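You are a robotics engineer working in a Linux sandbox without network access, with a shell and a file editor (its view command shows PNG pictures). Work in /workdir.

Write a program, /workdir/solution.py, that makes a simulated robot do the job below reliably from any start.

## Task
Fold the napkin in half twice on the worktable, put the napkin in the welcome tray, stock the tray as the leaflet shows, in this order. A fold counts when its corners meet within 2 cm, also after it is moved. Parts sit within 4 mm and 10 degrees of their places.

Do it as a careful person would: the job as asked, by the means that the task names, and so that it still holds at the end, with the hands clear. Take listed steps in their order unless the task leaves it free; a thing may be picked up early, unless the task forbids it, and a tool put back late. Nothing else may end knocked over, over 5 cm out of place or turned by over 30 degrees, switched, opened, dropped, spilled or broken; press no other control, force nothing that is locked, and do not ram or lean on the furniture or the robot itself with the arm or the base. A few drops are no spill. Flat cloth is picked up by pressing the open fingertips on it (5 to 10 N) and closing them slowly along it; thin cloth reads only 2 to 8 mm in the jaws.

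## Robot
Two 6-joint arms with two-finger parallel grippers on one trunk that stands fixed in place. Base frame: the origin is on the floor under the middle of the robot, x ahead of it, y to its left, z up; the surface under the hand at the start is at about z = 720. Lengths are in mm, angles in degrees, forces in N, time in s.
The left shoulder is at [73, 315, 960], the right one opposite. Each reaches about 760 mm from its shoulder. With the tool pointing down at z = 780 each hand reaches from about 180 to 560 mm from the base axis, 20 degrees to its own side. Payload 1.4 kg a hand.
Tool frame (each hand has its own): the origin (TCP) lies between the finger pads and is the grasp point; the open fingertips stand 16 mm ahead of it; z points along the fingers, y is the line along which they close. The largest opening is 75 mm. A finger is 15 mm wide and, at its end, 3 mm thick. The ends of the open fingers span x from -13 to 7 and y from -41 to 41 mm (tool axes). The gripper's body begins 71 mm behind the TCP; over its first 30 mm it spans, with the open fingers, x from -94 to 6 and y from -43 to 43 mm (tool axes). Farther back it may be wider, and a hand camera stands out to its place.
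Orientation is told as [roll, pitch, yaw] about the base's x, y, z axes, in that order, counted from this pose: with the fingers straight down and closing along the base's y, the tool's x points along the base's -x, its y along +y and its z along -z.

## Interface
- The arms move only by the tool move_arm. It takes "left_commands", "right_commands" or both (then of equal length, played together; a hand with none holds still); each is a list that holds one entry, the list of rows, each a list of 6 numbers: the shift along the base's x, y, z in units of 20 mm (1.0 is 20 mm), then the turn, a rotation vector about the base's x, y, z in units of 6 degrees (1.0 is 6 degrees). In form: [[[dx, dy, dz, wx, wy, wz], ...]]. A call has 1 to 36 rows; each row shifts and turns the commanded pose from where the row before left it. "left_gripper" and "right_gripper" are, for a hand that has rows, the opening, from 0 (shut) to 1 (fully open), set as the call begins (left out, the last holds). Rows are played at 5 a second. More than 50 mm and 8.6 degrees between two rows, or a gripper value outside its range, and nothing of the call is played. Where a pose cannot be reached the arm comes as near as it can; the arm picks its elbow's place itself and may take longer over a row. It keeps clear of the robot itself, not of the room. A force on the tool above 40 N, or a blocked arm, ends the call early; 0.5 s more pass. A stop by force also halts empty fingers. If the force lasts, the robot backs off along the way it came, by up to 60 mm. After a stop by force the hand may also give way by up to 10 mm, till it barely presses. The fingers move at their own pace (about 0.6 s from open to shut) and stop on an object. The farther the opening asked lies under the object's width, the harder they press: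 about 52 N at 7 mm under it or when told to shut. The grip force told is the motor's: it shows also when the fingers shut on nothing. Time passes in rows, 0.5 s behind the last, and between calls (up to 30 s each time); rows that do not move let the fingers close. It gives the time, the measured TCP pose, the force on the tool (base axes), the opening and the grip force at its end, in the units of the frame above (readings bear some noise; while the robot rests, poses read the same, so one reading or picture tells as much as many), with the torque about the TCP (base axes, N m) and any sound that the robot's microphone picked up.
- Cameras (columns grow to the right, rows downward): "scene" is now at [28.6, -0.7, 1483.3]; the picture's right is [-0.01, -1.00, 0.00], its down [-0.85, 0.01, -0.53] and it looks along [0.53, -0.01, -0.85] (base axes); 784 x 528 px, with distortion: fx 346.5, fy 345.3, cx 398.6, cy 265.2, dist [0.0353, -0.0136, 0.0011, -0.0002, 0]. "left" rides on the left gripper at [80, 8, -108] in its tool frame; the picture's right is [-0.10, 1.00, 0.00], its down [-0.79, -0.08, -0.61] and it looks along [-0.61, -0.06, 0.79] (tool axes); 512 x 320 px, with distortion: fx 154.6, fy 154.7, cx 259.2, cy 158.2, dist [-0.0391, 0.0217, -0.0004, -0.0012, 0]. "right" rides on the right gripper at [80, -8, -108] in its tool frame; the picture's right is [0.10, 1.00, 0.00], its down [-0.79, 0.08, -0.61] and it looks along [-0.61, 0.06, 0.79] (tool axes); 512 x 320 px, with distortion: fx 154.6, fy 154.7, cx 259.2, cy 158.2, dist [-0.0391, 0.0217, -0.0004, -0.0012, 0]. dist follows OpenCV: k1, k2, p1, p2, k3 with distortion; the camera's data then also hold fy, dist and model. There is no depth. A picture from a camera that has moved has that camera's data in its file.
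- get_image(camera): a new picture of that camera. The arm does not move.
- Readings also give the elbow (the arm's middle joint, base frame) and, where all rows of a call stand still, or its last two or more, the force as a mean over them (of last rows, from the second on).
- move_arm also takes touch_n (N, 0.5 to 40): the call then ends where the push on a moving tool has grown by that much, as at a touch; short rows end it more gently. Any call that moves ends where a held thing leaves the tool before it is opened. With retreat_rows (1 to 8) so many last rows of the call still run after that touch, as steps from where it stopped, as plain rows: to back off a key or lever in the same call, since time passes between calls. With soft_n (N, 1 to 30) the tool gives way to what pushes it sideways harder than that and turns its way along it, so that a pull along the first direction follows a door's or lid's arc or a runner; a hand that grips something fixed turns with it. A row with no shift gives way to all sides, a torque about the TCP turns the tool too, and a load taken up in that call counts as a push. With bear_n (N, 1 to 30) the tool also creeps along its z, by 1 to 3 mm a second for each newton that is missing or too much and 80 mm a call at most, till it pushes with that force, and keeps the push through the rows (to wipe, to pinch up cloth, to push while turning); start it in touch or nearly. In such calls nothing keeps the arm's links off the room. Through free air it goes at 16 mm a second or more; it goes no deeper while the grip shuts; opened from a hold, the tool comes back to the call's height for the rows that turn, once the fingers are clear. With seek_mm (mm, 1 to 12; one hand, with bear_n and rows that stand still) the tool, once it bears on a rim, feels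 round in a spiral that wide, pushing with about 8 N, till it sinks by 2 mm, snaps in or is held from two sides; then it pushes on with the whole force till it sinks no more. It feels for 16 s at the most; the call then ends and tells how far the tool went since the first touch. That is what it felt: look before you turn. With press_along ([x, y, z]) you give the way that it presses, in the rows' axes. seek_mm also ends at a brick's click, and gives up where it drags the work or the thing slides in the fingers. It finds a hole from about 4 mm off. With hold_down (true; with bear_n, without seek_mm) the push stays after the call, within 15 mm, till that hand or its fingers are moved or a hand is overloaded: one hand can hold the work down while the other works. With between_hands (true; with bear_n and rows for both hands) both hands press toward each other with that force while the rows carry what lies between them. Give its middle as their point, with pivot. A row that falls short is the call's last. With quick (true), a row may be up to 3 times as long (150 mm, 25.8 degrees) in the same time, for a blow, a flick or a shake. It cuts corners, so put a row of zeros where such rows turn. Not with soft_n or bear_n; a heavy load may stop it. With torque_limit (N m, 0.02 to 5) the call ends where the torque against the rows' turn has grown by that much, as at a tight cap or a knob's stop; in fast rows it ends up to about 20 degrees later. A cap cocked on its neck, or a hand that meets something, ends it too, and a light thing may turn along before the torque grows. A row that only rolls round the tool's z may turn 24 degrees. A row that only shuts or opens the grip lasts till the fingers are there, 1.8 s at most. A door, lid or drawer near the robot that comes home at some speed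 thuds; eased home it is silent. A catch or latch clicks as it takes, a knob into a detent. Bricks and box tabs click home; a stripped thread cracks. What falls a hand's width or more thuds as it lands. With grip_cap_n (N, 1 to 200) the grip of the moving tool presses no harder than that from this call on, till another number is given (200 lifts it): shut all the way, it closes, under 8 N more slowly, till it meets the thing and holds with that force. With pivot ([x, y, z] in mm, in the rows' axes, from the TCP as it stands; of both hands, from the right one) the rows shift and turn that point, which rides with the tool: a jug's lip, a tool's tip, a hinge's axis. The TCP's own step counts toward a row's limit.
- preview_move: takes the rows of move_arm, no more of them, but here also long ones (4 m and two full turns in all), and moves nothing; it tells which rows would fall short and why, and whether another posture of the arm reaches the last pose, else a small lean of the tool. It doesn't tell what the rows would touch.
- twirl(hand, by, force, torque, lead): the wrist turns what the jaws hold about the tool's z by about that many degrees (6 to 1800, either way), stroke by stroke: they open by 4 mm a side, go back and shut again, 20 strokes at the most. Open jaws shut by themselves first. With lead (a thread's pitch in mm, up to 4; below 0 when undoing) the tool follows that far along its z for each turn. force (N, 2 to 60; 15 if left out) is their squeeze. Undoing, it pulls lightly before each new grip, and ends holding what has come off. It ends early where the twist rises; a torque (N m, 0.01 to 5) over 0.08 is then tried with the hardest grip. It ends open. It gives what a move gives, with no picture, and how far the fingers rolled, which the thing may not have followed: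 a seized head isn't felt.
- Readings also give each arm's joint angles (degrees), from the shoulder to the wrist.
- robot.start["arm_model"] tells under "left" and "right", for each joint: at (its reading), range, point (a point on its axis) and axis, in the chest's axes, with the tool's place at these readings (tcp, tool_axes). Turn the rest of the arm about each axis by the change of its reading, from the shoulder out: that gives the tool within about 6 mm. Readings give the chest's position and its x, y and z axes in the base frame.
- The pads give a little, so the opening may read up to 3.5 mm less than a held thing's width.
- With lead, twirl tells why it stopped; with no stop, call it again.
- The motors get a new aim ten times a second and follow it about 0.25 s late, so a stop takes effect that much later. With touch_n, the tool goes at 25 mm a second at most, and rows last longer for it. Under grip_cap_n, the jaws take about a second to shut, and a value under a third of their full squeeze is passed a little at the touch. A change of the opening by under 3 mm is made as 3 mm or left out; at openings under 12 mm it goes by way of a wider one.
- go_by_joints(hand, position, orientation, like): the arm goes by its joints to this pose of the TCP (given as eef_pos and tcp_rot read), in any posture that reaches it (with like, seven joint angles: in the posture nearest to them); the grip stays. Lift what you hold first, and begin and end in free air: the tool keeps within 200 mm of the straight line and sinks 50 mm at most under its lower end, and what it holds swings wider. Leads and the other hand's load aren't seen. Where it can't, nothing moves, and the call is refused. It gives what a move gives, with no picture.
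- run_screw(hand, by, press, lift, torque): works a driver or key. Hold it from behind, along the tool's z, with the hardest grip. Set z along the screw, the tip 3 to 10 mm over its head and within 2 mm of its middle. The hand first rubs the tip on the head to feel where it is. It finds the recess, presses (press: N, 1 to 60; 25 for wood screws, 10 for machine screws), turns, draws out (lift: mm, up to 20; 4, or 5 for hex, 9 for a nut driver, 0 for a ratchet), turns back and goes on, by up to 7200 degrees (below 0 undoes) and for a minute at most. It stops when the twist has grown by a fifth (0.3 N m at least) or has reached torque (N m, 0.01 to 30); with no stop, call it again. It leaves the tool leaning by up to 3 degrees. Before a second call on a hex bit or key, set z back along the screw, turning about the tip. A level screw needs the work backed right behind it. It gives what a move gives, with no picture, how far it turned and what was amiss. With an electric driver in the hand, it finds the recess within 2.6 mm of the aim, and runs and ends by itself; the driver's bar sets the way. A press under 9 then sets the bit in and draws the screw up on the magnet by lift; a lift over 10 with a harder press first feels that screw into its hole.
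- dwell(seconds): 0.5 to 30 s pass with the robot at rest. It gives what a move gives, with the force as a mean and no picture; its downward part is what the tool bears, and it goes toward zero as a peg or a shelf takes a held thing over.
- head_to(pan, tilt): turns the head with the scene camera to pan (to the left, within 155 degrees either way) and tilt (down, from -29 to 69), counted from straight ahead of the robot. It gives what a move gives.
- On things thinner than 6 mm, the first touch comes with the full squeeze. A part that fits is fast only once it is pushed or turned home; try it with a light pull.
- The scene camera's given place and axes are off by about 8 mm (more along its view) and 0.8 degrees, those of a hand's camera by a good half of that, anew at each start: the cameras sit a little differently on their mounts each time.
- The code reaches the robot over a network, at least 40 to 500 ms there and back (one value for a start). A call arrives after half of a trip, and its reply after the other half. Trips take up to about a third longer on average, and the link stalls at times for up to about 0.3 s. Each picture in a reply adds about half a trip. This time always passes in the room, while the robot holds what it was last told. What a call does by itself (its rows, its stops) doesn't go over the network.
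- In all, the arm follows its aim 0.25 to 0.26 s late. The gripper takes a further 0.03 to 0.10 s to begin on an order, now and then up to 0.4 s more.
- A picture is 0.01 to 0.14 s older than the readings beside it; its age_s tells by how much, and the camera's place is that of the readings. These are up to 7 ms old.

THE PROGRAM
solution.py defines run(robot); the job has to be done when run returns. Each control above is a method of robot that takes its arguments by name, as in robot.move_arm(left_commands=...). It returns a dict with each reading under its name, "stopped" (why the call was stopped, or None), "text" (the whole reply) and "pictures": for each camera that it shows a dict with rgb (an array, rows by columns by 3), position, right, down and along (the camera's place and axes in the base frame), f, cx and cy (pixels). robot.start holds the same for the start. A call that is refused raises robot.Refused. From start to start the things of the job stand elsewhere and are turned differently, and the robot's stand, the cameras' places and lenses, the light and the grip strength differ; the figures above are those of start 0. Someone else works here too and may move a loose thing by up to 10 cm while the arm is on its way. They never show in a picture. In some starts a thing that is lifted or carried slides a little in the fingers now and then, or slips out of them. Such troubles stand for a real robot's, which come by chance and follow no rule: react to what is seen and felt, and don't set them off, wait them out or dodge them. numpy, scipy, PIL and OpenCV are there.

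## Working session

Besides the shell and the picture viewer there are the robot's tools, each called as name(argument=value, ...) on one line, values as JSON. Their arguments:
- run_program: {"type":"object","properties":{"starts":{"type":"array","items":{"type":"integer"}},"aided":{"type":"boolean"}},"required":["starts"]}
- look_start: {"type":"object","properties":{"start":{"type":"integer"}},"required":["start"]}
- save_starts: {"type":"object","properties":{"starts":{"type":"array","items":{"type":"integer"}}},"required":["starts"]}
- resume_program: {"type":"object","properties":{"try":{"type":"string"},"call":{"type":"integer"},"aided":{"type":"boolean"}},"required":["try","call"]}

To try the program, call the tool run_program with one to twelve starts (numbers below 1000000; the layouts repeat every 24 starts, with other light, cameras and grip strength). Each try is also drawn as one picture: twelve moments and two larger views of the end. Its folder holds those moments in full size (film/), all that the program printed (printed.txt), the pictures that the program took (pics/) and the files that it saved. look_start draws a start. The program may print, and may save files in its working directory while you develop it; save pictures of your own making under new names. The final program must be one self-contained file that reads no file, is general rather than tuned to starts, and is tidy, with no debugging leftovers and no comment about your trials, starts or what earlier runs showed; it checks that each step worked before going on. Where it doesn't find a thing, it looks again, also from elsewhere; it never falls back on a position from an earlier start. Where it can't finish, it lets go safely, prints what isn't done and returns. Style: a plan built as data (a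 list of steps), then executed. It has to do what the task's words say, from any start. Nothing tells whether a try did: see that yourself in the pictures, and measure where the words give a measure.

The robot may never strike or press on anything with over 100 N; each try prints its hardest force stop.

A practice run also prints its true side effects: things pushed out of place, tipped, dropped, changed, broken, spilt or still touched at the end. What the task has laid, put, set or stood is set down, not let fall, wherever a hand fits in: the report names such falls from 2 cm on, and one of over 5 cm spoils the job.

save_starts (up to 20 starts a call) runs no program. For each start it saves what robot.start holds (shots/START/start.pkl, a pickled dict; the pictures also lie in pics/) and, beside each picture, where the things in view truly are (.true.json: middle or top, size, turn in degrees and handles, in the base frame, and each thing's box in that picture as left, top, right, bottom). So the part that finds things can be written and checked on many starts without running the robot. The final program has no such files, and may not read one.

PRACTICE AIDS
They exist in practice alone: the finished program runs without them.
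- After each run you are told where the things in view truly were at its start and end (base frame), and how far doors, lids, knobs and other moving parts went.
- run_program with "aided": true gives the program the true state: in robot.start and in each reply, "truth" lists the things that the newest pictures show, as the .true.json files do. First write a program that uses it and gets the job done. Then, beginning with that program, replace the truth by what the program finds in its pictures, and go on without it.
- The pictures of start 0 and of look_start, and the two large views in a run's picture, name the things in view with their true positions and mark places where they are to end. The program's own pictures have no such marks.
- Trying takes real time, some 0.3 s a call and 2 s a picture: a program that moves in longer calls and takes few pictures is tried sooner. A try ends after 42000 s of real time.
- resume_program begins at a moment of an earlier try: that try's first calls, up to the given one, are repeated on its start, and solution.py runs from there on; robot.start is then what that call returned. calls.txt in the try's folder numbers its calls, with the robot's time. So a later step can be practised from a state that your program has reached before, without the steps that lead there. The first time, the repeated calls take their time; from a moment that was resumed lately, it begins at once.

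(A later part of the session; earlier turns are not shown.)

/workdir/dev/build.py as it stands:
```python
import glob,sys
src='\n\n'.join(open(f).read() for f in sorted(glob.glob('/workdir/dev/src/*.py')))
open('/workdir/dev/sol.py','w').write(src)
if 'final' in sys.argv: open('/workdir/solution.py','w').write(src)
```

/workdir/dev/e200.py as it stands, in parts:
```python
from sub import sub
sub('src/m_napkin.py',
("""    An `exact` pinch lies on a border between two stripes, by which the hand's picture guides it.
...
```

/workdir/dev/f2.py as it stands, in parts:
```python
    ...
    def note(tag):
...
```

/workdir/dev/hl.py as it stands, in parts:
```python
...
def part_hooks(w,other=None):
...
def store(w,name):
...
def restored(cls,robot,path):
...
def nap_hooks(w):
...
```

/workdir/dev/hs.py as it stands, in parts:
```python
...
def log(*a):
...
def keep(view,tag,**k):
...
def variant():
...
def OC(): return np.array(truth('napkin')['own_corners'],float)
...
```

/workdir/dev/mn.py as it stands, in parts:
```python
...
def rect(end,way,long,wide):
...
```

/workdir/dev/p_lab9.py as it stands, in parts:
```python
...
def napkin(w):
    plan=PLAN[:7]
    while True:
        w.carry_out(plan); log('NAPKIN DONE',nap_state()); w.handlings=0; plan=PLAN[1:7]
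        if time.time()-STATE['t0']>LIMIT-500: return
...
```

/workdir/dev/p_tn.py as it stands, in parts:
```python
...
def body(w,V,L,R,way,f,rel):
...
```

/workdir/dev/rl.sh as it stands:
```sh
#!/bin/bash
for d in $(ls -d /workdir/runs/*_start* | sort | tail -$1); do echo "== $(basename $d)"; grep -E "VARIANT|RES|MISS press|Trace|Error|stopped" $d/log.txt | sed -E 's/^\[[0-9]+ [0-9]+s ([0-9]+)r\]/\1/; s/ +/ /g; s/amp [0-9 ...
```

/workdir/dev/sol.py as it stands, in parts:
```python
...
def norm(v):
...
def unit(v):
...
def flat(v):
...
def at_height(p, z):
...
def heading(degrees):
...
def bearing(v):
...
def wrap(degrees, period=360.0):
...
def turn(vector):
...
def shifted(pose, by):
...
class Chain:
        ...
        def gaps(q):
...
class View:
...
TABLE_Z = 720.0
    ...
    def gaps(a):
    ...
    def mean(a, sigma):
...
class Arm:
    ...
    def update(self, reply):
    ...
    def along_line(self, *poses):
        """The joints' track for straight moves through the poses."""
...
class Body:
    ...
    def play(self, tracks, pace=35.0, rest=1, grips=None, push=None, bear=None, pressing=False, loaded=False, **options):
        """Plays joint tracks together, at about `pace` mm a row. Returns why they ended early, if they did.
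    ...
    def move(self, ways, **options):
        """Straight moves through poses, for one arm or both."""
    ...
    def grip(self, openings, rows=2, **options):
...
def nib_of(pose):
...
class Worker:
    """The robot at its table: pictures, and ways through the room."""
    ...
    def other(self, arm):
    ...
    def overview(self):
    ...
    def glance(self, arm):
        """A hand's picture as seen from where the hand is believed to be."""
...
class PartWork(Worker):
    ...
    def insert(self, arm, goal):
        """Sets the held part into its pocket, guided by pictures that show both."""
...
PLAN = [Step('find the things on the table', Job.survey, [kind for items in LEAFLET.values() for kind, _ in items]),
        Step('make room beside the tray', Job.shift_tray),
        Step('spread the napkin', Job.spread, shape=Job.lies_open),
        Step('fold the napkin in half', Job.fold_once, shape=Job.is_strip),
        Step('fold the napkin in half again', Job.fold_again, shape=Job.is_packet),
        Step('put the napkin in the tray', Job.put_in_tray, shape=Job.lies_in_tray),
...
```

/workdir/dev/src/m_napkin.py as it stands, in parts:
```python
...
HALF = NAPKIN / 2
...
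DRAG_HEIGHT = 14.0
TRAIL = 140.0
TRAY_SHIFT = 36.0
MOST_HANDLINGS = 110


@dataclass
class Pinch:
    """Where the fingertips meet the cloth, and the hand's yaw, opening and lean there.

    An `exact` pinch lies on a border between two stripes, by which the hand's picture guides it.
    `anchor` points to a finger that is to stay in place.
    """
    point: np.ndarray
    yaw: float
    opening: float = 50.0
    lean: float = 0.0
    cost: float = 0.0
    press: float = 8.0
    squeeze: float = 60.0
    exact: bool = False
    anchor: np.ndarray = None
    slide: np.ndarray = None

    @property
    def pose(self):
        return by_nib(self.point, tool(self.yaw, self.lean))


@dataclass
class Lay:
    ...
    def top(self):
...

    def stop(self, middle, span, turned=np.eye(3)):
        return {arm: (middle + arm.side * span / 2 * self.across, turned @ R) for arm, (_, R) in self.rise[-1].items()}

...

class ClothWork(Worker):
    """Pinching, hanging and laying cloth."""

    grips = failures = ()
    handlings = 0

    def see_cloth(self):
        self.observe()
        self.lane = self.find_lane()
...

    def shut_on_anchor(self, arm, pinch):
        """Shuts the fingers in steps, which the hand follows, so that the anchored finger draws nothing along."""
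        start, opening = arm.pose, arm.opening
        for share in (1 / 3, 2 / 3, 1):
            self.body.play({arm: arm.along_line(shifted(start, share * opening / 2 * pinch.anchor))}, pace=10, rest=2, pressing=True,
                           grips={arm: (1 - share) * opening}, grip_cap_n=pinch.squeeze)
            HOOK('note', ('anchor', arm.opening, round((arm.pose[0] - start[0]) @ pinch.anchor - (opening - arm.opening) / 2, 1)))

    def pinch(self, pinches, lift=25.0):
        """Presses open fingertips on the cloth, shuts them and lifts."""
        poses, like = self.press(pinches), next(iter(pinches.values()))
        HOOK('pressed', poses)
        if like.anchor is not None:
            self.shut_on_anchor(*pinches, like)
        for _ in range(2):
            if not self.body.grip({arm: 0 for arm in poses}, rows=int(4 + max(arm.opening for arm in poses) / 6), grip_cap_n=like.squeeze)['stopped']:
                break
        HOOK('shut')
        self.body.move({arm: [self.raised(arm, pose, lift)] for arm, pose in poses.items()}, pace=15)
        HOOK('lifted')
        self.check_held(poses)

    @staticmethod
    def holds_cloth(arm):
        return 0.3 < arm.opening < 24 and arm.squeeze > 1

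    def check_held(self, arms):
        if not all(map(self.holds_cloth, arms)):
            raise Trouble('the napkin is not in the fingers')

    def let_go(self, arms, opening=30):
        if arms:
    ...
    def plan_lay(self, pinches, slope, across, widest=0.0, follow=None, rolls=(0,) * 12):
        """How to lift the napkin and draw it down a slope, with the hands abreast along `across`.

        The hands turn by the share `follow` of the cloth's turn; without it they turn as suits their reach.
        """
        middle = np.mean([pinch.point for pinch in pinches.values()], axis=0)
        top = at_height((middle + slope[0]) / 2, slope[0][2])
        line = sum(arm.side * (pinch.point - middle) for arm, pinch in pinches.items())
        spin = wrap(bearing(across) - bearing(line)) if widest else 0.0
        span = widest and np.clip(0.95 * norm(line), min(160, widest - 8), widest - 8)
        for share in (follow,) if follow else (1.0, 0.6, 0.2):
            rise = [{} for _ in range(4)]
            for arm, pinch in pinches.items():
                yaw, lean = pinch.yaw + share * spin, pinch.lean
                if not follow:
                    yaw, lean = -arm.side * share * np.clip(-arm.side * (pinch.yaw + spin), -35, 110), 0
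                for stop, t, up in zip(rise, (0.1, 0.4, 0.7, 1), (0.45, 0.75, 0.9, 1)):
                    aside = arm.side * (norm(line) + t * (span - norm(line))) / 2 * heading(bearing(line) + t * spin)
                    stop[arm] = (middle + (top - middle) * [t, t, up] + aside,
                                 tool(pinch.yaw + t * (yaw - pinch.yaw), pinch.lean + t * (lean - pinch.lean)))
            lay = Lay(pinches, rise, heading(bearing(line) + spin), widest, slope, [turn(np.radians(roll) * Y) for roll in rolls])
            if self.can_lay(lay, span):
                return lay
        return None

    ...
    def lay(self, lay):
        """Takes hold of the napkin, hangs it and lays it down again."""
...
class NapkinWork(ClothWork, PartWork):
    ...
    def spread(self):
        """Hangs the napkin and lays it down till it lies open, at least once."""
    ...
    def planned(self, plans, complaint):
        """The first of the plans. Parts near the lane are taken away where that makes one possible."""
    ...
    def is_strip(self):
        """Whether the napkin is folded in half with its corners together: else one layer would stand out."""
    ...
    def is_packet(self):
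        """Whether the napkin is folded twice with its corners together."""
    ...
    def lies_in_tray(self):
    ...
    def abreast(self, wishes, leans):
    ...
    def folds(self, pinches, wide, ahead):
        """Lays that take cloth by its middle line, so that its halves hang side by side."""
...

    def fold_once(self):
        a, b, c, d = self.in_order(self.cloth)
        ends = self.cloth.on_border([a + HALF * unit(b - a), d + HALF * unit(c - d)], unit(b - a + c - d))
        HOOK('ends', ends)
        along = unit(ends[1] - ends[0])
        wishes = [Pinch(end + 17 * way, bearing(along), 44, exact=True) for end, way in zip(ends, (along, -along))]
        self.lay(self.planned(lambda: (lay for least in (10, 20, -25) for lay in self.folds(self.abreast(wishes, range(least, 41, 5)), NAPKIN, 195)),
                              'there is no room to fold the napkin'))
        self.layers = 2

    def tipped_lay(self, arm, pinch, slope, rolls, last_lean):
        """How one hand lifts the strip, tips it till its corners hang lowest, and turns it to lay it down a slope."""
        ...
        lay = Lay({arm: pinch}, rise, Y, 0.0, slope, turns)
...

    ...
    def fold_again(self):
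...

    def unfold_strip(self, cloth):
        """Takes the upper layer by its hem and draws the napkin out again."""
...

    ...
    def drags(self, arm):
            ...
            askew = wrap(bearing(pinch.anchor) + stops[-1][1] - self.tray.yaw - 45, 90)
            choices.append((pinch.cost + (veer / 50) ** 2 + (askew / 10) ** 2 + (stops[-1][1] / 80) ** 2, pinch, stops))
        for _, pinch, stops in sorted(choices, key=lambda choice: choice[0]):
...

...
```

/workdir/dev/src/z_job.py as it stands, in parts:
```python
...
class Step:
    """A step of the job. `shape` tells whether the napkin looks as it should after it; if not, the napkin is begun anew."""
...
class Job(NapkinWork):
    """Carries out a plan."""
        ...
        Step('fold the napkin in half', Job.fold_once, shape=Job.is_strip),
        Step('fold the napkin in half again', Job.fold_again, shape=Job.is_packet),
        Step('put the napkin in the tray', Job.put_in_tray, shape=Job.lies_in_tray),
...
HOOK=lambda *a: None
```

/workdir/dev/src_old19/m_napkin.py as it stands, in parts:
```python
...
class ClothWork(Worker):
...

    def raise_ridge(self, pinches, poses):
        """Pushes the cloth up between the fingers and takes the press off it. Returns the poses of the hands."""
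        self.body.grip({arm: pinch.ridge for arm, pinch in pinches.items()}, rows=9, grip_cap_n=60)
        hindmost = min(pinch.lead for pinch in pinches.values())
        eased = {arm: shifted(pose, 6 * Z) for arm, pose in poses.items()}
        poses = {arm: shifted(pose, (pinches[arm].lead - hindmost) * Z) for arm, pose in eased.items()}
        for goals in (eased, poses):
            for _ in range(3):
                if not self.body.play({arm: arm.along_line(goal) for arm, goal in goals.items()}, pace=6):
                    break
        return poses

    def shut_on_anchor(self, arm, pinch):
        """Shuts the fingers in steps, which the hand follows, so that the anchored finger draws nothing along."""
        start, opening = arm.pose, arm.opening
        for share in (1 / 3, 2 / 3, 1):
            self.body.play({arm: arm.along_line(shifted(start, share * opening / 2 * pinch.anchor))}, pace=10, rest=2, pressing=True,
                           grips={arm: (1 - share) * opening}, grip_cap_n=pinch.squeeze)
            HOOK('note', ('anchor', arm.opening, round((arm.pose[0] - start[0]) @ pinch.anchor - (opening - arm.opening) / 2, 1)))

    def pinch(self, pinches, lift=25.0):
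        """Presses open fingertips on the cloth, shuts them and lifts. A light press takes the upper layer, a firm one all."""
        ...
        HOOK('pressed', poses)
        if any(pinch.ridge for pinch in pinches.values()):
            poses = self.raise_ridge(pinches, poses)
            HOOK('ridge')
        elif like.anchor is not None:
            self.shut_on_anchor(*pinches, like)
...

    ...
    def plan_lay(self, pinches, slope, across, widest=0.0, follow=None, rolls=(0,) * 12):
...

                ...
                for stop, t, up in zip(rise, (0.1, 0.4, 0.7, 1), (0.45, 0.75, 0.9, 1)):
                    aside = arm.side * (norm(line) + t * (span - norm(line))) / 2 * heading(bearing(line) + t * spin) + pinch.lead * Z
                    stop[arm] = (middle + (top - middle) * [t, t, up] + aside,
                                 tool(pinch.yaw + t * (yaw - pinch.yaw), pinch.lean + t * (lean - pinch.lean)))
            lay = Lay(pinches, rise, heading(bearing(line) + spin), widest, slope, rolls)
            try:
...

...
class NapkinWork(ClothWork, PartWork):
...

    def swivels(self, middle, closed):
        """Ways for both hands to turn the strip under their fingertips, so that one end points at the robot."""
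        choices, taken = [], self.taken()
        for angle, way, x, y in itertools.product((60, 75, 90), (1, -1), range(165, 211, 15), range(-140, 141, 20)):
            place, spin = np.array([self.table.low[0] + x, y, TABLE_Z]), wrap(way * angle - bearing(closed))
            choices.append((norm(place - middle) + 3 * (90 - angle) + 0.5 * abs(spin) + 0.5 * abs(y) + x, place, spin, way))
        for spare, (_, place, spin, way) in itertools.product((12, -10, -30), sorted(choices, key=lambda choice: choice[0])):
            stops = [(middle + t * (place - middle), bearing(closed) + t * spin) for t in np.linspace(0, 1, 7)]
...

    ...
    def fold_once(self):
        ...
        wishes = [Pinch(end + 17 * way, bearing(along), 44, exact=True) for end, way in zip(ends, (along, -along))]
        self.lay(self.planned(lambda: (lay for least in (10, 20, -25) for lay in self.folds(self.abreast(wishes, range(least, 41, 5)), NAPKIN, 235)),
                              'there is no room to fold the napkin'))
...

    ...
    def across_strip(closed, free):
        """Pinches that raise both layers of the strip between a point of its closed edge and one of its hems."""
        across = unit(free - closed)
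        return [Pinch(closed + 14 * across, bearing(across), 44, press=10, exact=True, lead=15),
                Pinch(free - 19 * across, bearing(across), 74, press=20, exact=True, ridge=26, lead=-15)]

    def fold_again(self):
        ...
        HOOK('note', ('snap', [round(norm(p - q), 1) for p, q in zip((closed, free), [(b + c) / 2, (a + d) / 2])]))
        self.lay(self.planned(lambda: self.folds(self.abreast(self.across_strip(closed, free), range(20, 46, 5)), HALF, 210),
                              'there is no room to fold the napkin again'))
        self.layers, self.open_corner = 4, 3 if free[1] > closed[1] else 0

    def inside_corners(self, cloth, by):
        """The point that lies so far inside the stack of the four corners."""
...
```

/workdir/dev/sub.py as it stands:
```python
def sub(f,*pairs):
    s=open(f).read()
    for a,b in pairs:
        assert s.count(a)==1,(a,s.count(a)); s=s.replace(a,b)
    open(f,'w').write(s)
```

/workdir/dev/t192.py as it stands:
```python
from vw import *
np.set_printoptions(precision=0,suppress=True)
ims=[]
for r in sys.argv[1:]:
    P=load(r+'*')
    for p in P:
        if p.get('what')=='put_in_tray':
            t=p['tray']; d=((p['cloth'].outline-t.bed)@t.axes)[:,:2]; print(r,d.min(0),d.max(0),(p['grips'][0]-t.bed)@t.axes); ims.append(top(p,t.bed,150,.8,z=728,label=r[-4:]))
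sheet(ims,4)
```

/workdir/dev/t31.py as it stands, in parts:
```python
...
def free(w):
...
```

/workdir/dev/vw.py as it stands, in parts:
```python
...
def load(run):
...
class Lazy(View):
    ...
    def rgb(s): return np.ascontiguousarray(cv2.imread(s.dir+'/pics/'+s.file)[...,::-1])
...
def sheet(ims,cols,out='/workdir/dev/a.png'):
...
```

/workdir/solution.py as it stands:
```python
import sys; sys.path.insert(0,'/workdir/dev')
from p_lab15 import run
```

View /workdir/dev/a.png

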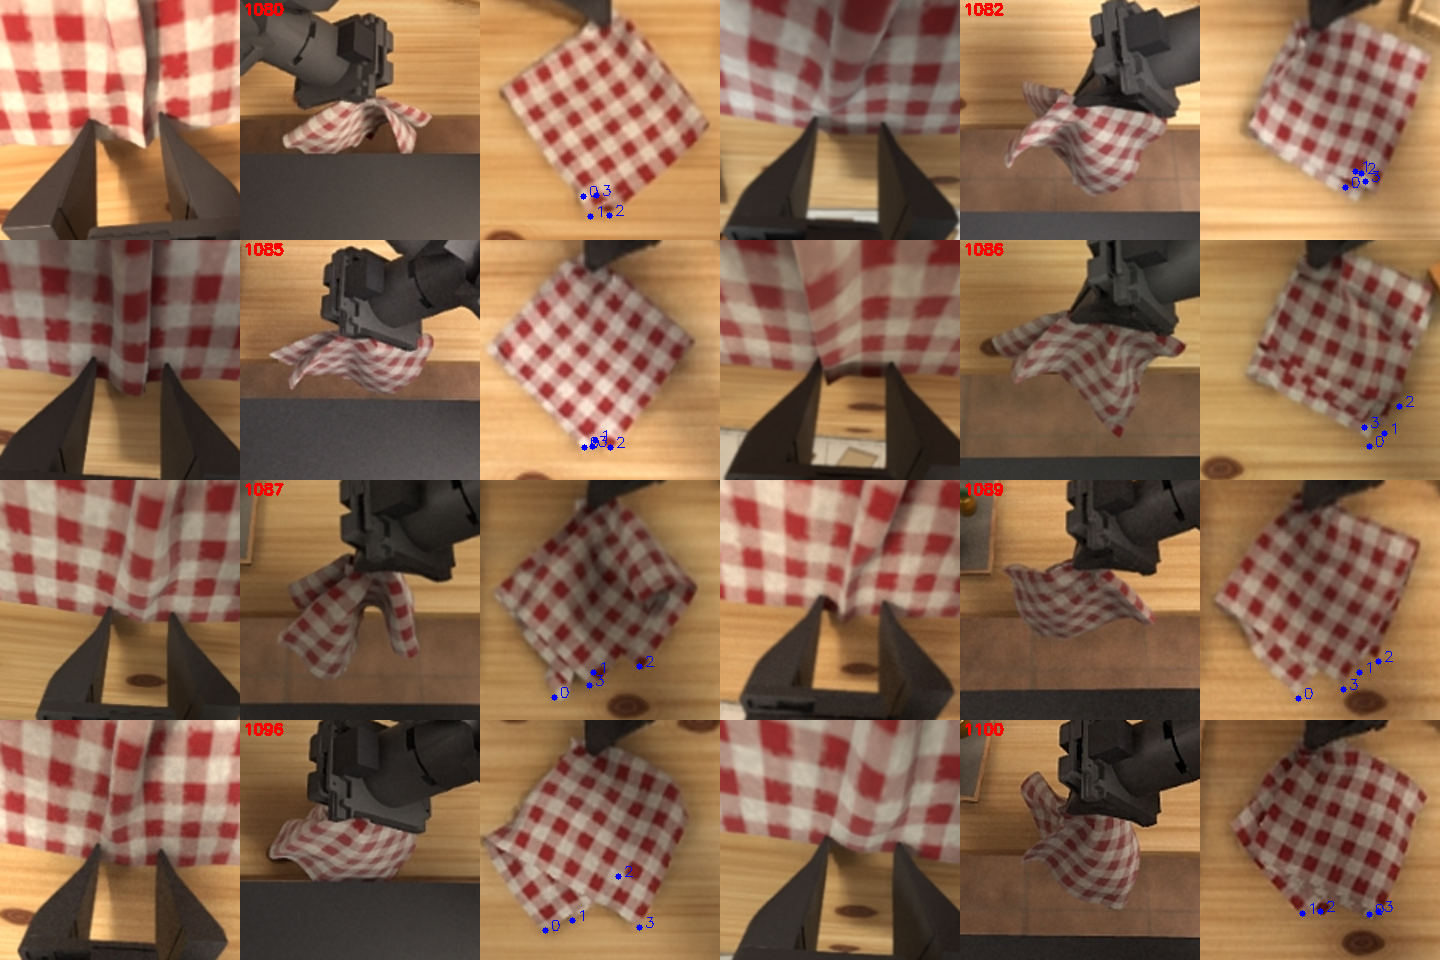

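```bash
cd /workdir/dev; cp -r src src_old21
python - <<'E'
from sub import sub
import re
old=open('src_old19/m_napkin.py').read(); new=open('src/m_napkin.py').read()
def cut(s,a,b): return s[s.index(a):s.index(b)]
new=new.replace(cut(new,"@dataclass\nclass Pinch","class ClothWork"),cut(old,"@dataclass\nclass Pinch","class ClothWork"))
new=new.replace("    def fold_once(",cut(old,"    def swivels(","    def fold_once(")+"    def fold_once(")
new=new.replace(cut(new,"    def tipped_lay(","    def unfold_strip("),cut(old,"    @staticmethod\n    def across_strip(","    def inside_corners("))
new=new.replace("    def shut_on_anchor(",cut(old,"    def raise_ridge(","    def shut_on_anchor(")+"    def shut_on_anchor(")
open('src/m_napkin.py','w').write(new)
sub('src/m_napkin.py',
("TRAIL = 140.0\n","TRAIL = 140.0\nSWIVEL_PRESS = 10.0\n"),
("        if like.anchor is not None:\n","        if any(pinch.ridge for pinch in pinches.values()):\n            poses = self.raise_ridge(pinches, poses)\n        elif like.anchor is not None:\n"),
("heading(bearing(line) + t * spin)\n","heading(bearing(line) + t * spin) + pinch.lead * Z\n"),
("widest, slope, [turn(np.radians(roll) * Y) for roll in rolls])","widest, slope, rolls)"),
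("    def stop(self, middle","    @property\n    def top(self):\n        return np.mean([point for point, _ in self.rise[-1].values()], axis=0)\n\n    def stop(self, middle"),
("NAPKIN, 195)","NAPKIN, 235)"),
("""        self.lay(self.planned(lambda: self.folds(self.abreast(self.across_strip(closed, free), range(20, 46, 5)), HALF, 210),
                              'there is no room to fold the napkin again'))
        self.layers, self.open_corner = 4, 3 if free[1] > closed[1] else 0
""","""        self.lay(self.planned(lambda: self.folds(self.abreast(self.across_strip(closed, free), range(20, 46, 5)), HALF, 210),
                              'there is no room to fold the napkin again'))
        self.layers, self.grips = 4, [max(self.grips, key=lambda grip: grip[1] * (closed - free)[1])]
"""))
E
diff src_old19/z_job.py src/z_job.py | grep Step; sed -n 10,62p src/m_napkin.py; grep -n "def swivels" -B22 src/m_napkin.py | head -40
```

```text
<         Step('turn the napkin', Job.swivel, shape=Job.is_strip),
<         Step('flatten the corners of the napkin', Job.pat, shape=Job.is_packet),


@dataclass
class Pinch:
    """Where the fingertips meet the cloth, and the hand's yaw, opening and lean there.

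    An `exact` pinch lies on a border between two stripes, by which the hand's picture guides it.
    With `ridge` the fingers press only till they are that near each other, and then shut on the raised cloth in the air.
    `lead` is how far the hand goes ahead as it lifts and draws the cloth. `anchor` points to a finger that is to stay in place.
    """
    point: np.ndarray
    yaw: float
    opening: float = 50.0
    lean: float = 0.0
    cost: float = 0.0
    press: float = 8.0
    squeeze: float = 60.0
    exact: bool = False
    ridge: float = 0.0
    lead: float = 0.0
    anchor: np.ndarray = None
    slide: np.ndarray = None

    @property
    def pose(self):
        return by_nib(self.point, tool(self.yaw, self.lean))


@dataclass
class Lay:
    """A planned lift of the napkin through the stops of `rise`, and its way down through the points of `slope`.

    A stop gives, for each hand, the point of its nib and its orientation. `across` points from the right hand to the left.
    """
    pinches: dict
    rise: list
    across: np.ndarray
    widest: float
    slope: list
    rolls: tuple = (0,) * 12

    @property
    def top(self):
        return np.mean([point for point, _ in self.rise[-1].values()], axis=0)

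    def stop(self, middle, span, roll=0.0):
        ahead = turn(np.interp(middle[2] - TABLE_Z, [10, 75], [np.pi / 2, 0]) * Y) @ Z
        return {arm: (middle + arm.side * span / 2 * self.across + self.pinches[arm].lead * ahead, turn(np.radians(roll) * Y) @ R)
                for arm, (_, R) in self.rise[-1].items()}

    def descent(self, span):
        return [self.stop(point, span, roll) for point, roll in zip(self.slope, self.rolls)]

635-        """How far hanging cloth may be let down in front of the table."""
636-        return (60, -15) if self.table.low[0] > 245 else (-15,)
637-
638-    def abreast(self, wishes, leans):
639-        return self.choose_pinches(dict(zip(self.arms, sorted(wishes, key=lambda wish: -wish.point[1]))), 0, leans)
640-
641-    def tracks(self, wide, long):
642-        """Middles of free tracks from the table's near edge: roomy ones near the robot's middle first."""
643-        x, found, taken = self.table.low[0] + long / 2 + 8, [], self.taken()
644-        for spare, y in itertools.product((60, 30, 10, -10, -25), sorted(range(-220, 221, 5), key=abs)):
645-            if all(abs(y - other) >= 15 for other in found) and patch_of_table(np.array([x, y, TABLE_Z]), X, long, wide + spare).distance(taken).min() > 0:
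646-                found.append(y)
647-        return found
648-
649-    def folds(self, pinches, wide, ahead):
650-        """Lays that take cloth by its middle line, so that its halves hang side by side."""
651-        for dip, y, far in itertools.product(self.dips(), self.tracks(wide, ahead), (ahead, 175)) if pinches else ():
652-            way = self.over_edge(np.array([self.table.low[0] + far, y, TABLE_Z]), HALF - 10, dip)
653-            widest = norm(pinches[self.left].point - pinches[self.right].point) + 10
654-            for rolls in ((0, 0, 0, 20, 20), (30, 35, 30, 20, 20)):
655-                yield self.plan_lay(pinches, way, Y, widest, 1.0, rolls)
656-
657:    def swivels(self, middle, closed):
```

```bash
cd /workdir/dev; wc -l src/m_napkin.py src_old19/m_napkin.py src_old21/m_napkin.py; grep -n "^    def " src/m_napkin.py | sed -E 's/ +def //; s/\(.*//' | tr '\n' ' '
```

```text
   788 src/m_napkin.py
   802 src_old19/m_napkin.py
   753 src_old21/m_napkin.py
  2343 total
34:pose 52:top 55:stop 60:descent 70:see_cloth 76:taken 80:from_lane 83:find_lane 93:pinch_options 108:can_press 117:can_rise 123:choose_pinches 140:holding 151:clear_between 160:carry 164:approach 174:hover 180:off_border 186:press 216:raise_ridge 228:shut_on_anchor 236:pinch 253:holds_cloth 256:check_held 260:let_go 266:lift_off 270:stretch 283:plan_lay 308:can_hold 314:can_lay 318:lay 341:sink 359:leeway 363:long_slope 369:was_held 372:drawn_out 381:hem_pinches 392:two_hand_spreads 408:is_new 413:drawn_aslant 420:one_hand_spreads 427:spreads 440:pull 460:smooth 473:spread 492:put_aside 500:clear_lane 506:planned 526:tray_shift 541:draw_tray 570:shift_tray 579:return_tray 590:in_order 596:from_tip 601:measures 607:lies_open 613:is_strip 618:is_packet 623:lies_in_tray 627:over_edge 634:dips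 638:abreast 641:tracks 649:folds 657:swivels 671:presses 687:swivel 699:fold_once 710:across_strip 716:fold_again 724:unfold_strip 733:unfold_packet 740:by_tip 747:drag_way 762:drags 778:put_in_tray 
```

```bash
cd /workdir/dev; python - <<'E'
from sub import sub
new=open('src/m_napkin.py').read()
def cut(s,a,b): return s[s.index(a):s.index(b)]
sub('src/m_napkin.py',(cut(new,"    def raise_ridge(","    def shut_on_anchor("),
'''    def raise_ridge(self, pinches, poses):
        """One hand lifts the cloth, so that all its layers arch up between the fingers of the other. Returns the poses of the hands."""
        leader, follower = sorted(pinches, key=lambda arm: pinches[arm].ridge)

        def lifted(by):
            return shifted(poses[leader], by * Z + by ** 2 / 400 * heading(pinches[leader].yaw))

        self.body.grip({leader: 0}, rows=11, grip_cap_n=60)
        self.body.move({leader: [lifted(30)]}, pace=10)
        self.check_held([leader])
        self.body.grip({follower: pinches[follower].ridge}, rows=12, grip_cap_n=7.5)
        HOOK('ridge')
        goals = {follower: shifted(poses[follower], 5 * Z), leader: lifted(70)}
        for arm, goal in goals.items():
            for _ in range(3):
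                if not self.body.play({arm: arm.along_line(goal)}, pace=8):
                    break
            HOOK('ridge')
        return goals

'''),("press=10, exact=True, lead=15","press=10, exact=True, lead=22"),("press=20, exact=True, ridge=26, lead=-15","press=10, exact=True, ridge=28, lead=-22"))
sub('src/z_job.py',("        Step('fold the napkin in half again'","        Step('turn the napkin', Job.swivel, shape=Job.is_strip),\n        Step('fold the napkin in half again'"))
E
python build.py
cat > k3.py <<'E'
from hl import *
def trial(w,o):
    keep(w.overview(),'scene'); other=nap_hooks(w)
    def hook(tag,*a):
        other(tag,*a)
        if tag in('ridge','shut','lifted','hang'):
            A,B=sorted(STATE['P'],key=lambda a:STATE['P'][a].ridge); across=heading(STATE['P'][A].yaw); along=np.cross(across,Z)*np.sign(across[1])
            keep(w.glance(B),'hstage',stage='hang'); C=OC()[o]
            log('RES',tag,max(gaps()),[[int(v@along),int(v@across),int(v[2])] for v in (C[1]-C[0],C[2]-C[3],C[3]-C[0])],A.opening,B.opening,[round(nib_of(x.pose)[2]-720) for x in(A,B)])
    part_hooks(w,hook); w.fold_again(); w.see_cloth(); C=OC()
    log('RES end',max(gaps()),(C[o]-C.mean(0)).T.astype(int).tolist())
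STATES={960:('095_start960/fold2_171',[0,3,2,1])}
@guarded
def run(robot):
    st,k=variant(); n,o=STATES[st]
    trial(restored(Job,robot,f'/workdir/runs/{n}.pkl'),o,**k)
E
cat > t194.py <<'E'
from vw import *
ims=[]
for r in sys.argv[1:]:
    P=load(r+'*')
    for p in P:
        if p['tag']=='hstage': ims.append((255*(cv2.resize(p['view'].rgb[::-1,::-1][110:210,215:315],None,fx=3,fy=3,interpolation=cv2.INTER_CUBIC)/255.)**.55).astype('u1'))
    p=[p for p in P if p.get('seen')][-1]; ims.append(top(p,p['cloth'].middle,115,.77))
sheet(ims,7)
E
echo "960,dict()" > variants.txt; printf "import sys; sys.path.insert(0,'/workdir/dev')\nfrom k3 import run\n" > ../solution.py
```

```text
(no output)
```

resume_program(try="095_start960", call=171, aided=true)

```text
start 960: the program ran to its end; ended at 445 s after 36 calls; force stops 0; side effects: none; picture: runs/126_start960/film.png
truly, at the start (base frame, mm): napkin middle [457.0, 40.0, 742.0], its own corners [[462.0, 38.0, 720.0], [503.0, -40.0, 725.0], [401.0, 6.0, 721.0], [464.0, 132.0, 721.0]], 20% lying open; worktable top [660.0, -5.0, 720.0], turned -90.0 degrees; welcome tray top [536.0, -276.0, 726.0], turned 166.0 degrees; welcome tray middle [521.0, -337.0, 734.0], turned 166.0 degrees; schnapps flask middle [333.0, 363.0, 790.0], turned -149.0 degrees; cranberry jam jar middle [661.0, 262.0, 740.0], turned -86.0 degrees; apricot jam jar middle [267.0, 301.0, 740.0], turned 87.0 degrees; little honey jar middle [602.0, 360.0, 753.0], turned -122.0 degrees; pewter cup middle [539.0, 404.0, 751.0], turned 52.0 degrees; pewter cup middle [424.0, 365.0, 751.0], turned -92.0 degrees; souvenir cow bell middle [422.0, 285.0, 757.0], turned -92.0 degrees; wooden heart middle [410.0, 481.0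, 730.0], turned 179.0 degrees; pantry board middle [463.0, 324.0, 724.0], turned -92.0 degrees
truly, at the end (base frame, mm): napkin middle [418.0, -7.0, 724.0], its own corners [[332.0, 45.0, 724.0], [339.0, 46.0, 721.0], [334.0, 44.0, 723.0], [332.0, 39.0, 723.0]], 26% lying open; worktable top [660.0, -5.0, 720.0], turned -90.0 degrees; welcome tray top [536.0, -276.0, 726.0], turned 166.0 degrees; welcome tray middle [521.0, -337.0, 734.0], turned 166.0 degrees; schnapps flask middle [333.0, 363.0, 790.0], turned -149.0 degrees; cranberry jam jar middle [661.0, 262.0, 740.0], turned -86.0 degrees; apricot jam jar middle [267.0, 301.0, 740.0], turned 87.0 degrees; little honey jar middle [602.0, 360.0, 753.0], turned -122.0 degrees; pewter cup middle [539.0, 404.0, 751.0], turned 52.0 degrees; pewter cup middle [424.0, 365.0, 751.0], turned -92.0 degrees; souvenir cow bell middle [422.0, 285.0, 757.0], turned -92.0 degrees; wooden heart middle [410.0, 481.0, 730.0], turned 179.0 degrees
```

```bash
cd /workdir/dev; ./rl.sh 1; python t194.py 126
```

```text
== 126_start960
0 VARIANT 960,dict()
28 MISS press left op 74 -1.4 believed 0.2 along -2.2 z 0.5 roll -0.1
28 MISS press right op 44 -0.7 believed -3.4 along 0.3 z 1.0 roll 0.3
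101 RES ridge 248 [[-1, -2, -3], [2, 2, -1], [244, -16, -2]] 2.3 26.6 [27, 1]
110 RES ridge 249 [[-1, 0, -2], [2, 2, -1], [245, -14, -1]] 2.3 26.2 [27, 6]
124 RES ridge 245 [[-1, -1, -2], [1, 2, -1], [242, -15, -1]] 2.3 26.2 [66, 7]
140 RES shut 233 [[-1, -1, -2], [1, 2, -1], [230, -16, -1]] 2.3 3.4 [68, 7]
149 RES lifted 217 [[0, -2, -3], [1, 2, -1], [215, -12, -2]] 2.3 3.4 [96, 32]
185 RES hang 16 [[0, -7, -5], [-11, 0, -3], [12, -9, -5]] 2.3 3.4 [203, 159]
257 RES end 10 [[-2, -2, 0, 4], [1, -4, 0, 2], [1, 0, 0, -1]]
```

View /workdir/dev/a.png

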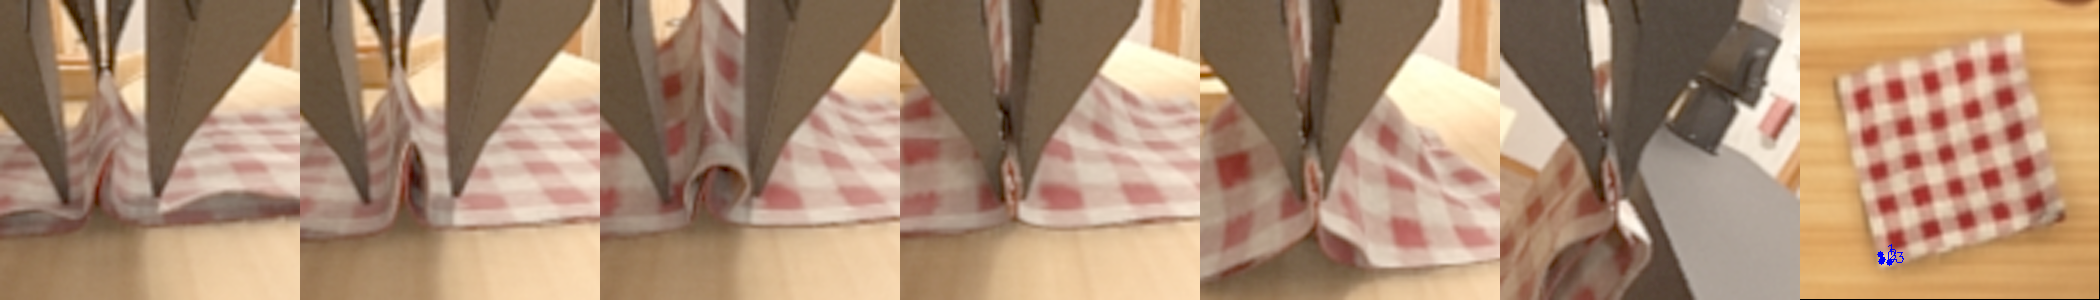

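```bash
cd /workdir/dev; python t192.py 125_start1080 125_start1085 125_start1086; for s in 1080 1085 1086; do sed -n '/RES packet/,$p' ../runs/125_start$s/log.txt | grep -E "PLAN|grip|stopped" | cut -c1-130; done
```

```text
125_start1080 [-83.4 -86.8] [95.4 68.4] [-51.6  50.9  13.7]
125_start1085 [-66.7 -60.1] [102.6 121.2] [-45.8  56.    6.9]
125_start1086 [-69.9 -66.2] [80.3 88.8] [-51.5 -48.3   7.3]
[179 428s 1135r] PLAN 5 [('r', array([504., -10., 720.]), 87, 15)]
[189 454s 1178r]   grip right 2.8 22.8N nib [490.   -3.  726.1] [88.3 15.6 -2.9] F [7.  2.4 0. ]
[193 465s 1219r]   grip right 25.6 0.1N nib [ 574.5 -334.6  734.3] [34.1 15.9  7.7] F [-2.6  0.5  1.3]
[209 480s 1288r] PLAN 6 [('r', array([508.,  43., 720.]), 94, 30)]
[221 504s 1316r]   grip right 2.3 19.7N nib [491.   44.5 723.3] [92.9 31.9 -1. ] F [6.6 3.  0.8]
[225 519s 1363r]   grip right 26.2 0.0N nib [ 528.9 -334.1  733.7] [42.4 10.1  9.4] F [ 0.5  0.2 -0.2]
[297 741s 1479r] PLAN 4 [('r', array([559.,   4., 720.]), 91, 35)]
[309 768s 1522r]   grip right 2.9 21.8N nib [539.2  -3.7 725.9] [91.8 37.2 -1.1] F [6.3 2.2 1.5]
[313 783s 1565r]   grip right 25.8 0.0N nib [ 533.1 -444.9  732.4] [-32.    2.3  21.8] F [ 5.3 -2.3 -0.1]
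```

View /workdir/dev/a.png

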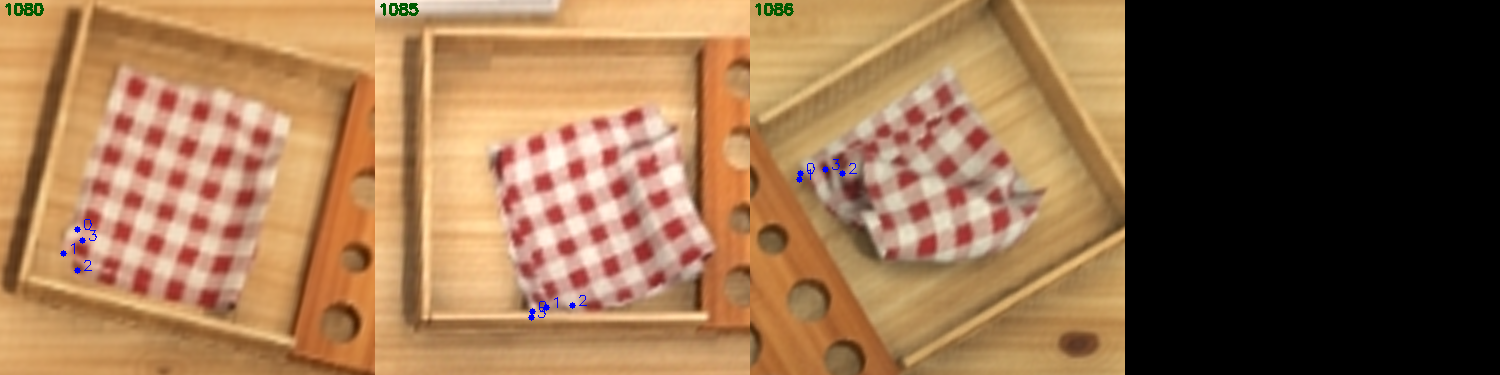

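```bash
cd /workdir/dev; cat mn.py; nproc
```

```text
"""mock run of the napkin steps on the stored head pictures"""
from mp import *
def rect(end,way,long,wide):
    n=np.cross(Z,way); k=np.array([end-long*way-wide/2*n,end-wide/2*n,end+wide/2*n,end-long*way+wide/2*n,end-long*way-wide/2*n]); k[:,2]=720
    m=np.r_[0,np.cumsum(np.linalg.norm(np.diff(k,axis=0),axis=1))]; o=resampled(k,m,np.arange(0,m[-1],2))
    s,t=np.meshgrid(np.arange(-long,0,2.),np.arange(-wide/2,wide/2,2.)); s,t=s.ravel(),t.ravel(); P=at_height(end,720)+s[:,None]*way+t[:,None]*n
    return Cloth(o,np.full(len(o),np.exp(4j*np.radians(bearing(way)))),P,np.sin(2*np.pi*(s+long/2)/CHECK)+np.sin(2*np.pi*t/CHECK))
def diamond(end,way): u=heading(bearing(way)+45); return rect(end-80*way+74*u,u,148,148)
def ypl(R): a=Rotation.from_matrix(R@DOWN.T).as_euler('xyz',degrees=True); return np.array([a[2],-a[1],a[0]])
def one(n):
    t0=time.time()
    class J(Job):
        def lay(s,lay):
            m.held=1.5; m.cur=None; super().lay(lay); end=lay.slope[-1]; way=unit(flat(end-lay.slope[-2])); ex=next(iter(lay.pinches.values())).exact; s.note.append(f'lay{len(lay.pinches)}{"e"*ex}@{end[:2]}')
            if not ex: s.cloth=rect(end+8*way,way,285,289) if len(lay.pinches)==2 else rect(end,way,230,200)
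            elif s.layers==1: s.cloth=rect(end+5*way,way,143,288)
            else:
                (a,p),=lay.pinches.items(); s.cloth=diamond(end,heading(10*a.side)); H=[s.holding(q)[a][1] for q in lay.descent(0)]; s.note.append(f'{a.name} lean {p.lean} dip {lay.slope[1][2]:.0f} '+str([ypl(R).round().astype(int).tolist() for R in H[1::3]]))
        def put_in_tray(s):
            m.held=5; P,plan=next(s.drags(s.right),(None,None)); super().put_in_tray(); way=unit(flat(s.grips[0]-s.tray.bed)); s.cloth=diamond(s.tray.bed+80*way,way); p=P[s.right]; s.note.append(f'tray lean {p.lean} way {bearing(way):.0f} askew {wrap(bearing(way)-s.tray.yaw-45,90):.0f}')
    w,m=made(n,J)
    def hook(tag,*a):
        if tag=='trouble':
            w.note.append('!'+str(a[0]))
            if len(w.note)>14: raise KeyboardInterrupt
        if tag=='did' and not a[1]: w.note.append('NO '+a[0].text)
    sol.HOOK=hook
    try: w.carry_out([replace(st,work=getattr(J,st.work.__name__)) for st in PLAN[1:6]]) 
    except (Trouble,KeyboardInterrupt) as e: w.note.append('FAIL '+str(e))
    except Exception: w.note.append(traceback.format_exc()[-500:])
    return f'{n}: cpu {time.time()-t0:.0f} '+' | '.join(w.note)+' '+m.report()
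if __name__=='__main__':
    with Pool(2) as P:
        for r in P.imap(one,[int(a) for a in sys.argv[1:]] or sorted(H)): print(r[:700],flush=True)
2
```

```bash
cd /workdir/dev; python - <<'E'
from sub import sub
s=open('mn.py').read()
a=s.index("                (a,p),=lay"); b=s.index("        def put_in_tray")
s=s[:a]+"""                s.cloth=rect(end+20*way,way,148,148); s.note.append(str([p.lean for p in lay.pinches.values()]))
        def swivel(s):
            super().swivel(); c=np.mean([nib_of(a.pose) for a in s.arms],axis=0); d=flat(s.grips[0]-c); s.cloth=rect(at_height(c,720)+72*unit(d),unit(d),143,288); s.note.append(f'swivel {bearing(d):.0f}')
"""+s[b:]
open('mn.py','w').write(s.replace('PLAN[1:6]','PLAN[1:7]'))
sub('src/m_napkin.py',
("""        for angle, way, x, y in itertools.product((60, 75, 90), (1, -1), range(165, 211, 15), range(-140, 141, 20)):
            place, spin = np.array([self.table.low[0] + x, y, TABLE_Z]), wrap(way * angle - bearing(closed))
            choices.append((norm(place - middle) + 3 * (90 - angle) + 0.5 * abs(spin) + 0.5 * abs(y) + x, place, spin, way))
        for spare, (_, place, spin, way) in""","""        for angle, x, y in itertools.product((60, 75, 90), range(165, 211, 15), range(-140, 141, 20)):
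            place, spin = np.array([self.table.low[0] + x, y, TABLE_Z]), wrap(-angle - bearing(closed))
            choices.append((norm(place - middle) + 3 * (90 - angle) + 0.5 * abs(spin) + 0.5 * abs(y) + x, place, spin))
        for spare, (_, place, spin) in"""),("so that one end points at the robot","so that its closed edge faces the tray"))
E
python build.py; time python mn.py | sed 's/ gap .*//; s/lay2e*@//g; s/\.//g; s/  */ /g' | cut -c1-200
```

```text
0: cpu 15 [577 52] | [506 35] | swivel -95 | [481 0] | [35, 35] | tray lean 5 way -60 askew -2
1: cpu 16 shift[-46 13] r564 | [571 -44] | [500 -45] | swivel -95 | [475 0] | [25, 40] | tray lean 5 way -129 askew 6
2: cpu 13 [615 88] | [545 70] | swivel -95 | [520 0] | [35, 35] | tray lean 15 way -67 askew 1
3: cpu 15 [562 4] | [491 -5] | swivel -95 | [466 0] | [35, 35] | tray lean 5 way -98 askew 3
4: cpu 18 shift[-22 34] r555 | [630 -40] | [559 -45] | swivel -80 | [499 -75] | [35, 35] | tray lean 5 way -71 askew -1
5: cpu 15 [568 20] | [497 5] | swivel -95 | [472 0] | [35, 35] | tray lean 5 way -52 askew -7
6: cpu 17 shift[ 11 -44] r487 | apric~:l-40>S c3 | [623 48] | [553 35] | swivel -95 | [493 0] | [35, 35] | tray lean 10 way -99 askew 6
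7: cpu 73 shift[-70 117] r649 | apric~:l-33>S c6 3s | [ 628 -108] | [ 558 -100] | bell:l0>S c1 | honey:l-5>S c4 | swivel -66 | [533 -25] | [35, 35] | tray lean 15 way -124 askew 2
8: cpu 17 shift[-28 100] r577 | [568 -88] | [497 -85] | swivel -95 | bell:l0>S c1 | [472 -10] | [35, 35] | tray lean 5 way -66 askew -2
9: cpu 23 shift[-43 14] r566 | cup~:l-30>S c4 3s | [622 -84] | [551 -80] | swivel -65 | [ 526 -110] | [35, 35] | tray lean 5 way -62 askew -1
10: cpu 15 [621 0] | [551 0] | swivel -95 | [526 -15] | [35, 35] | tray lean 15 way -53 askew -2
11: cpu 19 shift[ 1 -42] r481 | apric~:l-40>S c3 | [566 -24] | [495 -35] | swivel -95 | bell:l-0>S c1 | [470 0] | [35, 35] | tray lean 5 way -44 askew -8
12: cpu 13 shift[ -2 -41] r538 | [346 108] | [551 100] | swivel -95 | [526 25] | [35, 35] | tray lean 20 way -107 askew 21
13: cpu 15 shift[-20 -77] r536 | [562 4] | [492 0] | swivel -95 | [467 -15] | [35, 35] | tray lean 0 way -51 askew -5
14: cpu 17 [558 0] | [450 0] | swivel -95 | [425 0] | [35, 35] | tray lean 0 way -54 askew 2
15: cpu 20 shift[-45 3] r540 | [618 -44] | [548 -60] | swivel -80 | [488 30] | [25, 40] | tray lean 10 way -50 askew -1
16: cpu 17 [558 0] | [450 0] | swivel -95 | [425 0] | [35, 35] | tray lean 0 way -34 askew -3
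17: cpu 15 apric:l0>S c0 | [560 120] | [489 115] | swivel -95 | [464 45] | [35, 35] | tray lean 10 way -52 askew -5
18: cpu 15 [562 64] | [491 40] | swivel -95 | [466 0] | [35, 35] | tray lean 5 way -117 askew 4
20: cpu 20 shift[-132 -32] r544 | cranb~:r46>S c16 | [622 -88] | [551 -85] | swivel -65 | [ 491 -115] | [35, 35] | tray lean 0 way -62 askew -14
21: cpu 14 shift[-20 -34] r557 | [571 60] | [501 35] | swivel -95 | [476 0] | [35, 35] | tray lean 5 way -119 askew 10
22: cpu 15 shift[-45 14] r612 | [617 0] | [547 0] | swivel -95 | [522 -15] | [35, 35] | tray lean 15 way -57 askew -3
23: cpu 16 [572 0] | [501 0] | swivel -95 | [476 -15] | [35, 35] | tray lean 5 way -61 askew -2
real	3m37.155s
user	7m2.099s
sys	0m4.299s
```

```bash
cd /workdir/dev; sed -i 's|(stops\[-1\]\[1\] / 80) \*\* 2|(stops[-1][1] / 60) ** 2|' src/m_napkin.py; python build.py; cat > p_lab16.py <<'E'
import sys; sys.path.insert(0,'/workdir/dev')
from hl import *
import hs
LIMIT=1250
class Late(BaseException): pass
_o=Worker.observe
def observe(s):
    if time.time()-STATE['t0']>STATE.get('limit',LIMIT): raise Late
    _o(s)
Worker.observe=observe
def offs(tip):
    C=OC()[STATE['o']]; f=unit(flat(tip-C.mean(0))); D=C-C.mean(0); t=D@np.cross(Z,f)
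    return f"{max(gaps())} t {t.round().astype(int).tolist()} r {(-D@f).round().astype(int).tolist()} dir {bearing(f):.0f}"
def pairs():
    C=OC()[STATE['o']]; u=unit(flat(C[2]+C[3]-C[0]-C[1])); v=np.cross(Z,u)
    return [[round(s*d@u),round(d@v)] for d,s in((C[1]-C[0],-1),(C[2]-C[3],1))]
@guarded
def run(robot):
    w=Job(robot); other=nap_hooks(w); k=itertools.count()
    def hook(tag,*a):
        other(tag,*a); P=STATE.get('P',{})
        if any(p.ridge for p in P.values()) and (tag=='lifted' or tag=='ridge' and next(k)%3!=1):
            keep(w.glance(w.left),'hstage',stage=tag); log('STG',pairs(),w.right.opening,w.left.opening,round(nib_of(w.left.pose)[2]-720))
    part_hooks(w,hook)
    def did(f):
        store(w,f"{f.__name__}_{STATE['n']}"); f(); w.see_cloth(); STATE['pics'][-1].update(what=f.__name__,o=STATE['o'])
    try:
        for st in PLAN[:2]: st.work(w,*st.arguments)
        while True:
            w.spread(); C=OC(); m=C.mean(0); STATE['o']=[int(((C-m)@[x,y,0]).argmax()) for x,y in((-1,-1),(1,-1),(1,1),(-1,1))]; STATE['pics'][-1].update(what='spread')
            if time.time()-STATE['t0']>LIMIT-170: raise Late
            did(w.fold_once); log('RES strip',w.is_strip(),sorted(gaps())[:2],pairs())
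            if sorted(gaps())[1]<32: break
        STATE['limit']=LIMIT+900; did(w.swivel); log('STG',pairs())
        did(w.fold_again); log('RES packet',w.is_packet(),offs(w.grips[0]))
        if max(gaps())<45 and time.time()-STATE['t0']<LIMIT+350: did(w.put_in_tray); log('RES tray',w.lies_in_tray(),offs(w.grips[0]))
    except Late: log('LATE')
E
cat > l16.sh <<'E'
for d in ../runs/$1_*; do echo -n "== ${d##*start} "; grep -E "\] (RES|STG|LATE)|Error|Trouble:" $d/log.txt | sed -E 's/^\[[^]]*\] +//; s/RES (packet|tray)/\n   \1/; s/RES |STG //; s/,//g; s/\[\[/(/; s/\]\]/)/; s/\] \[/|/' | cut -c1-100 | tr '\n' ';' | sed 's/;;/\n/g'; echo; done
E
chmod +x l16.sh; printf "import sys; sys.path.insert(0,'/workdir/dev')\nfrom p_lab16 import run\n" > ../solution.py
```

```text
(no output)
```

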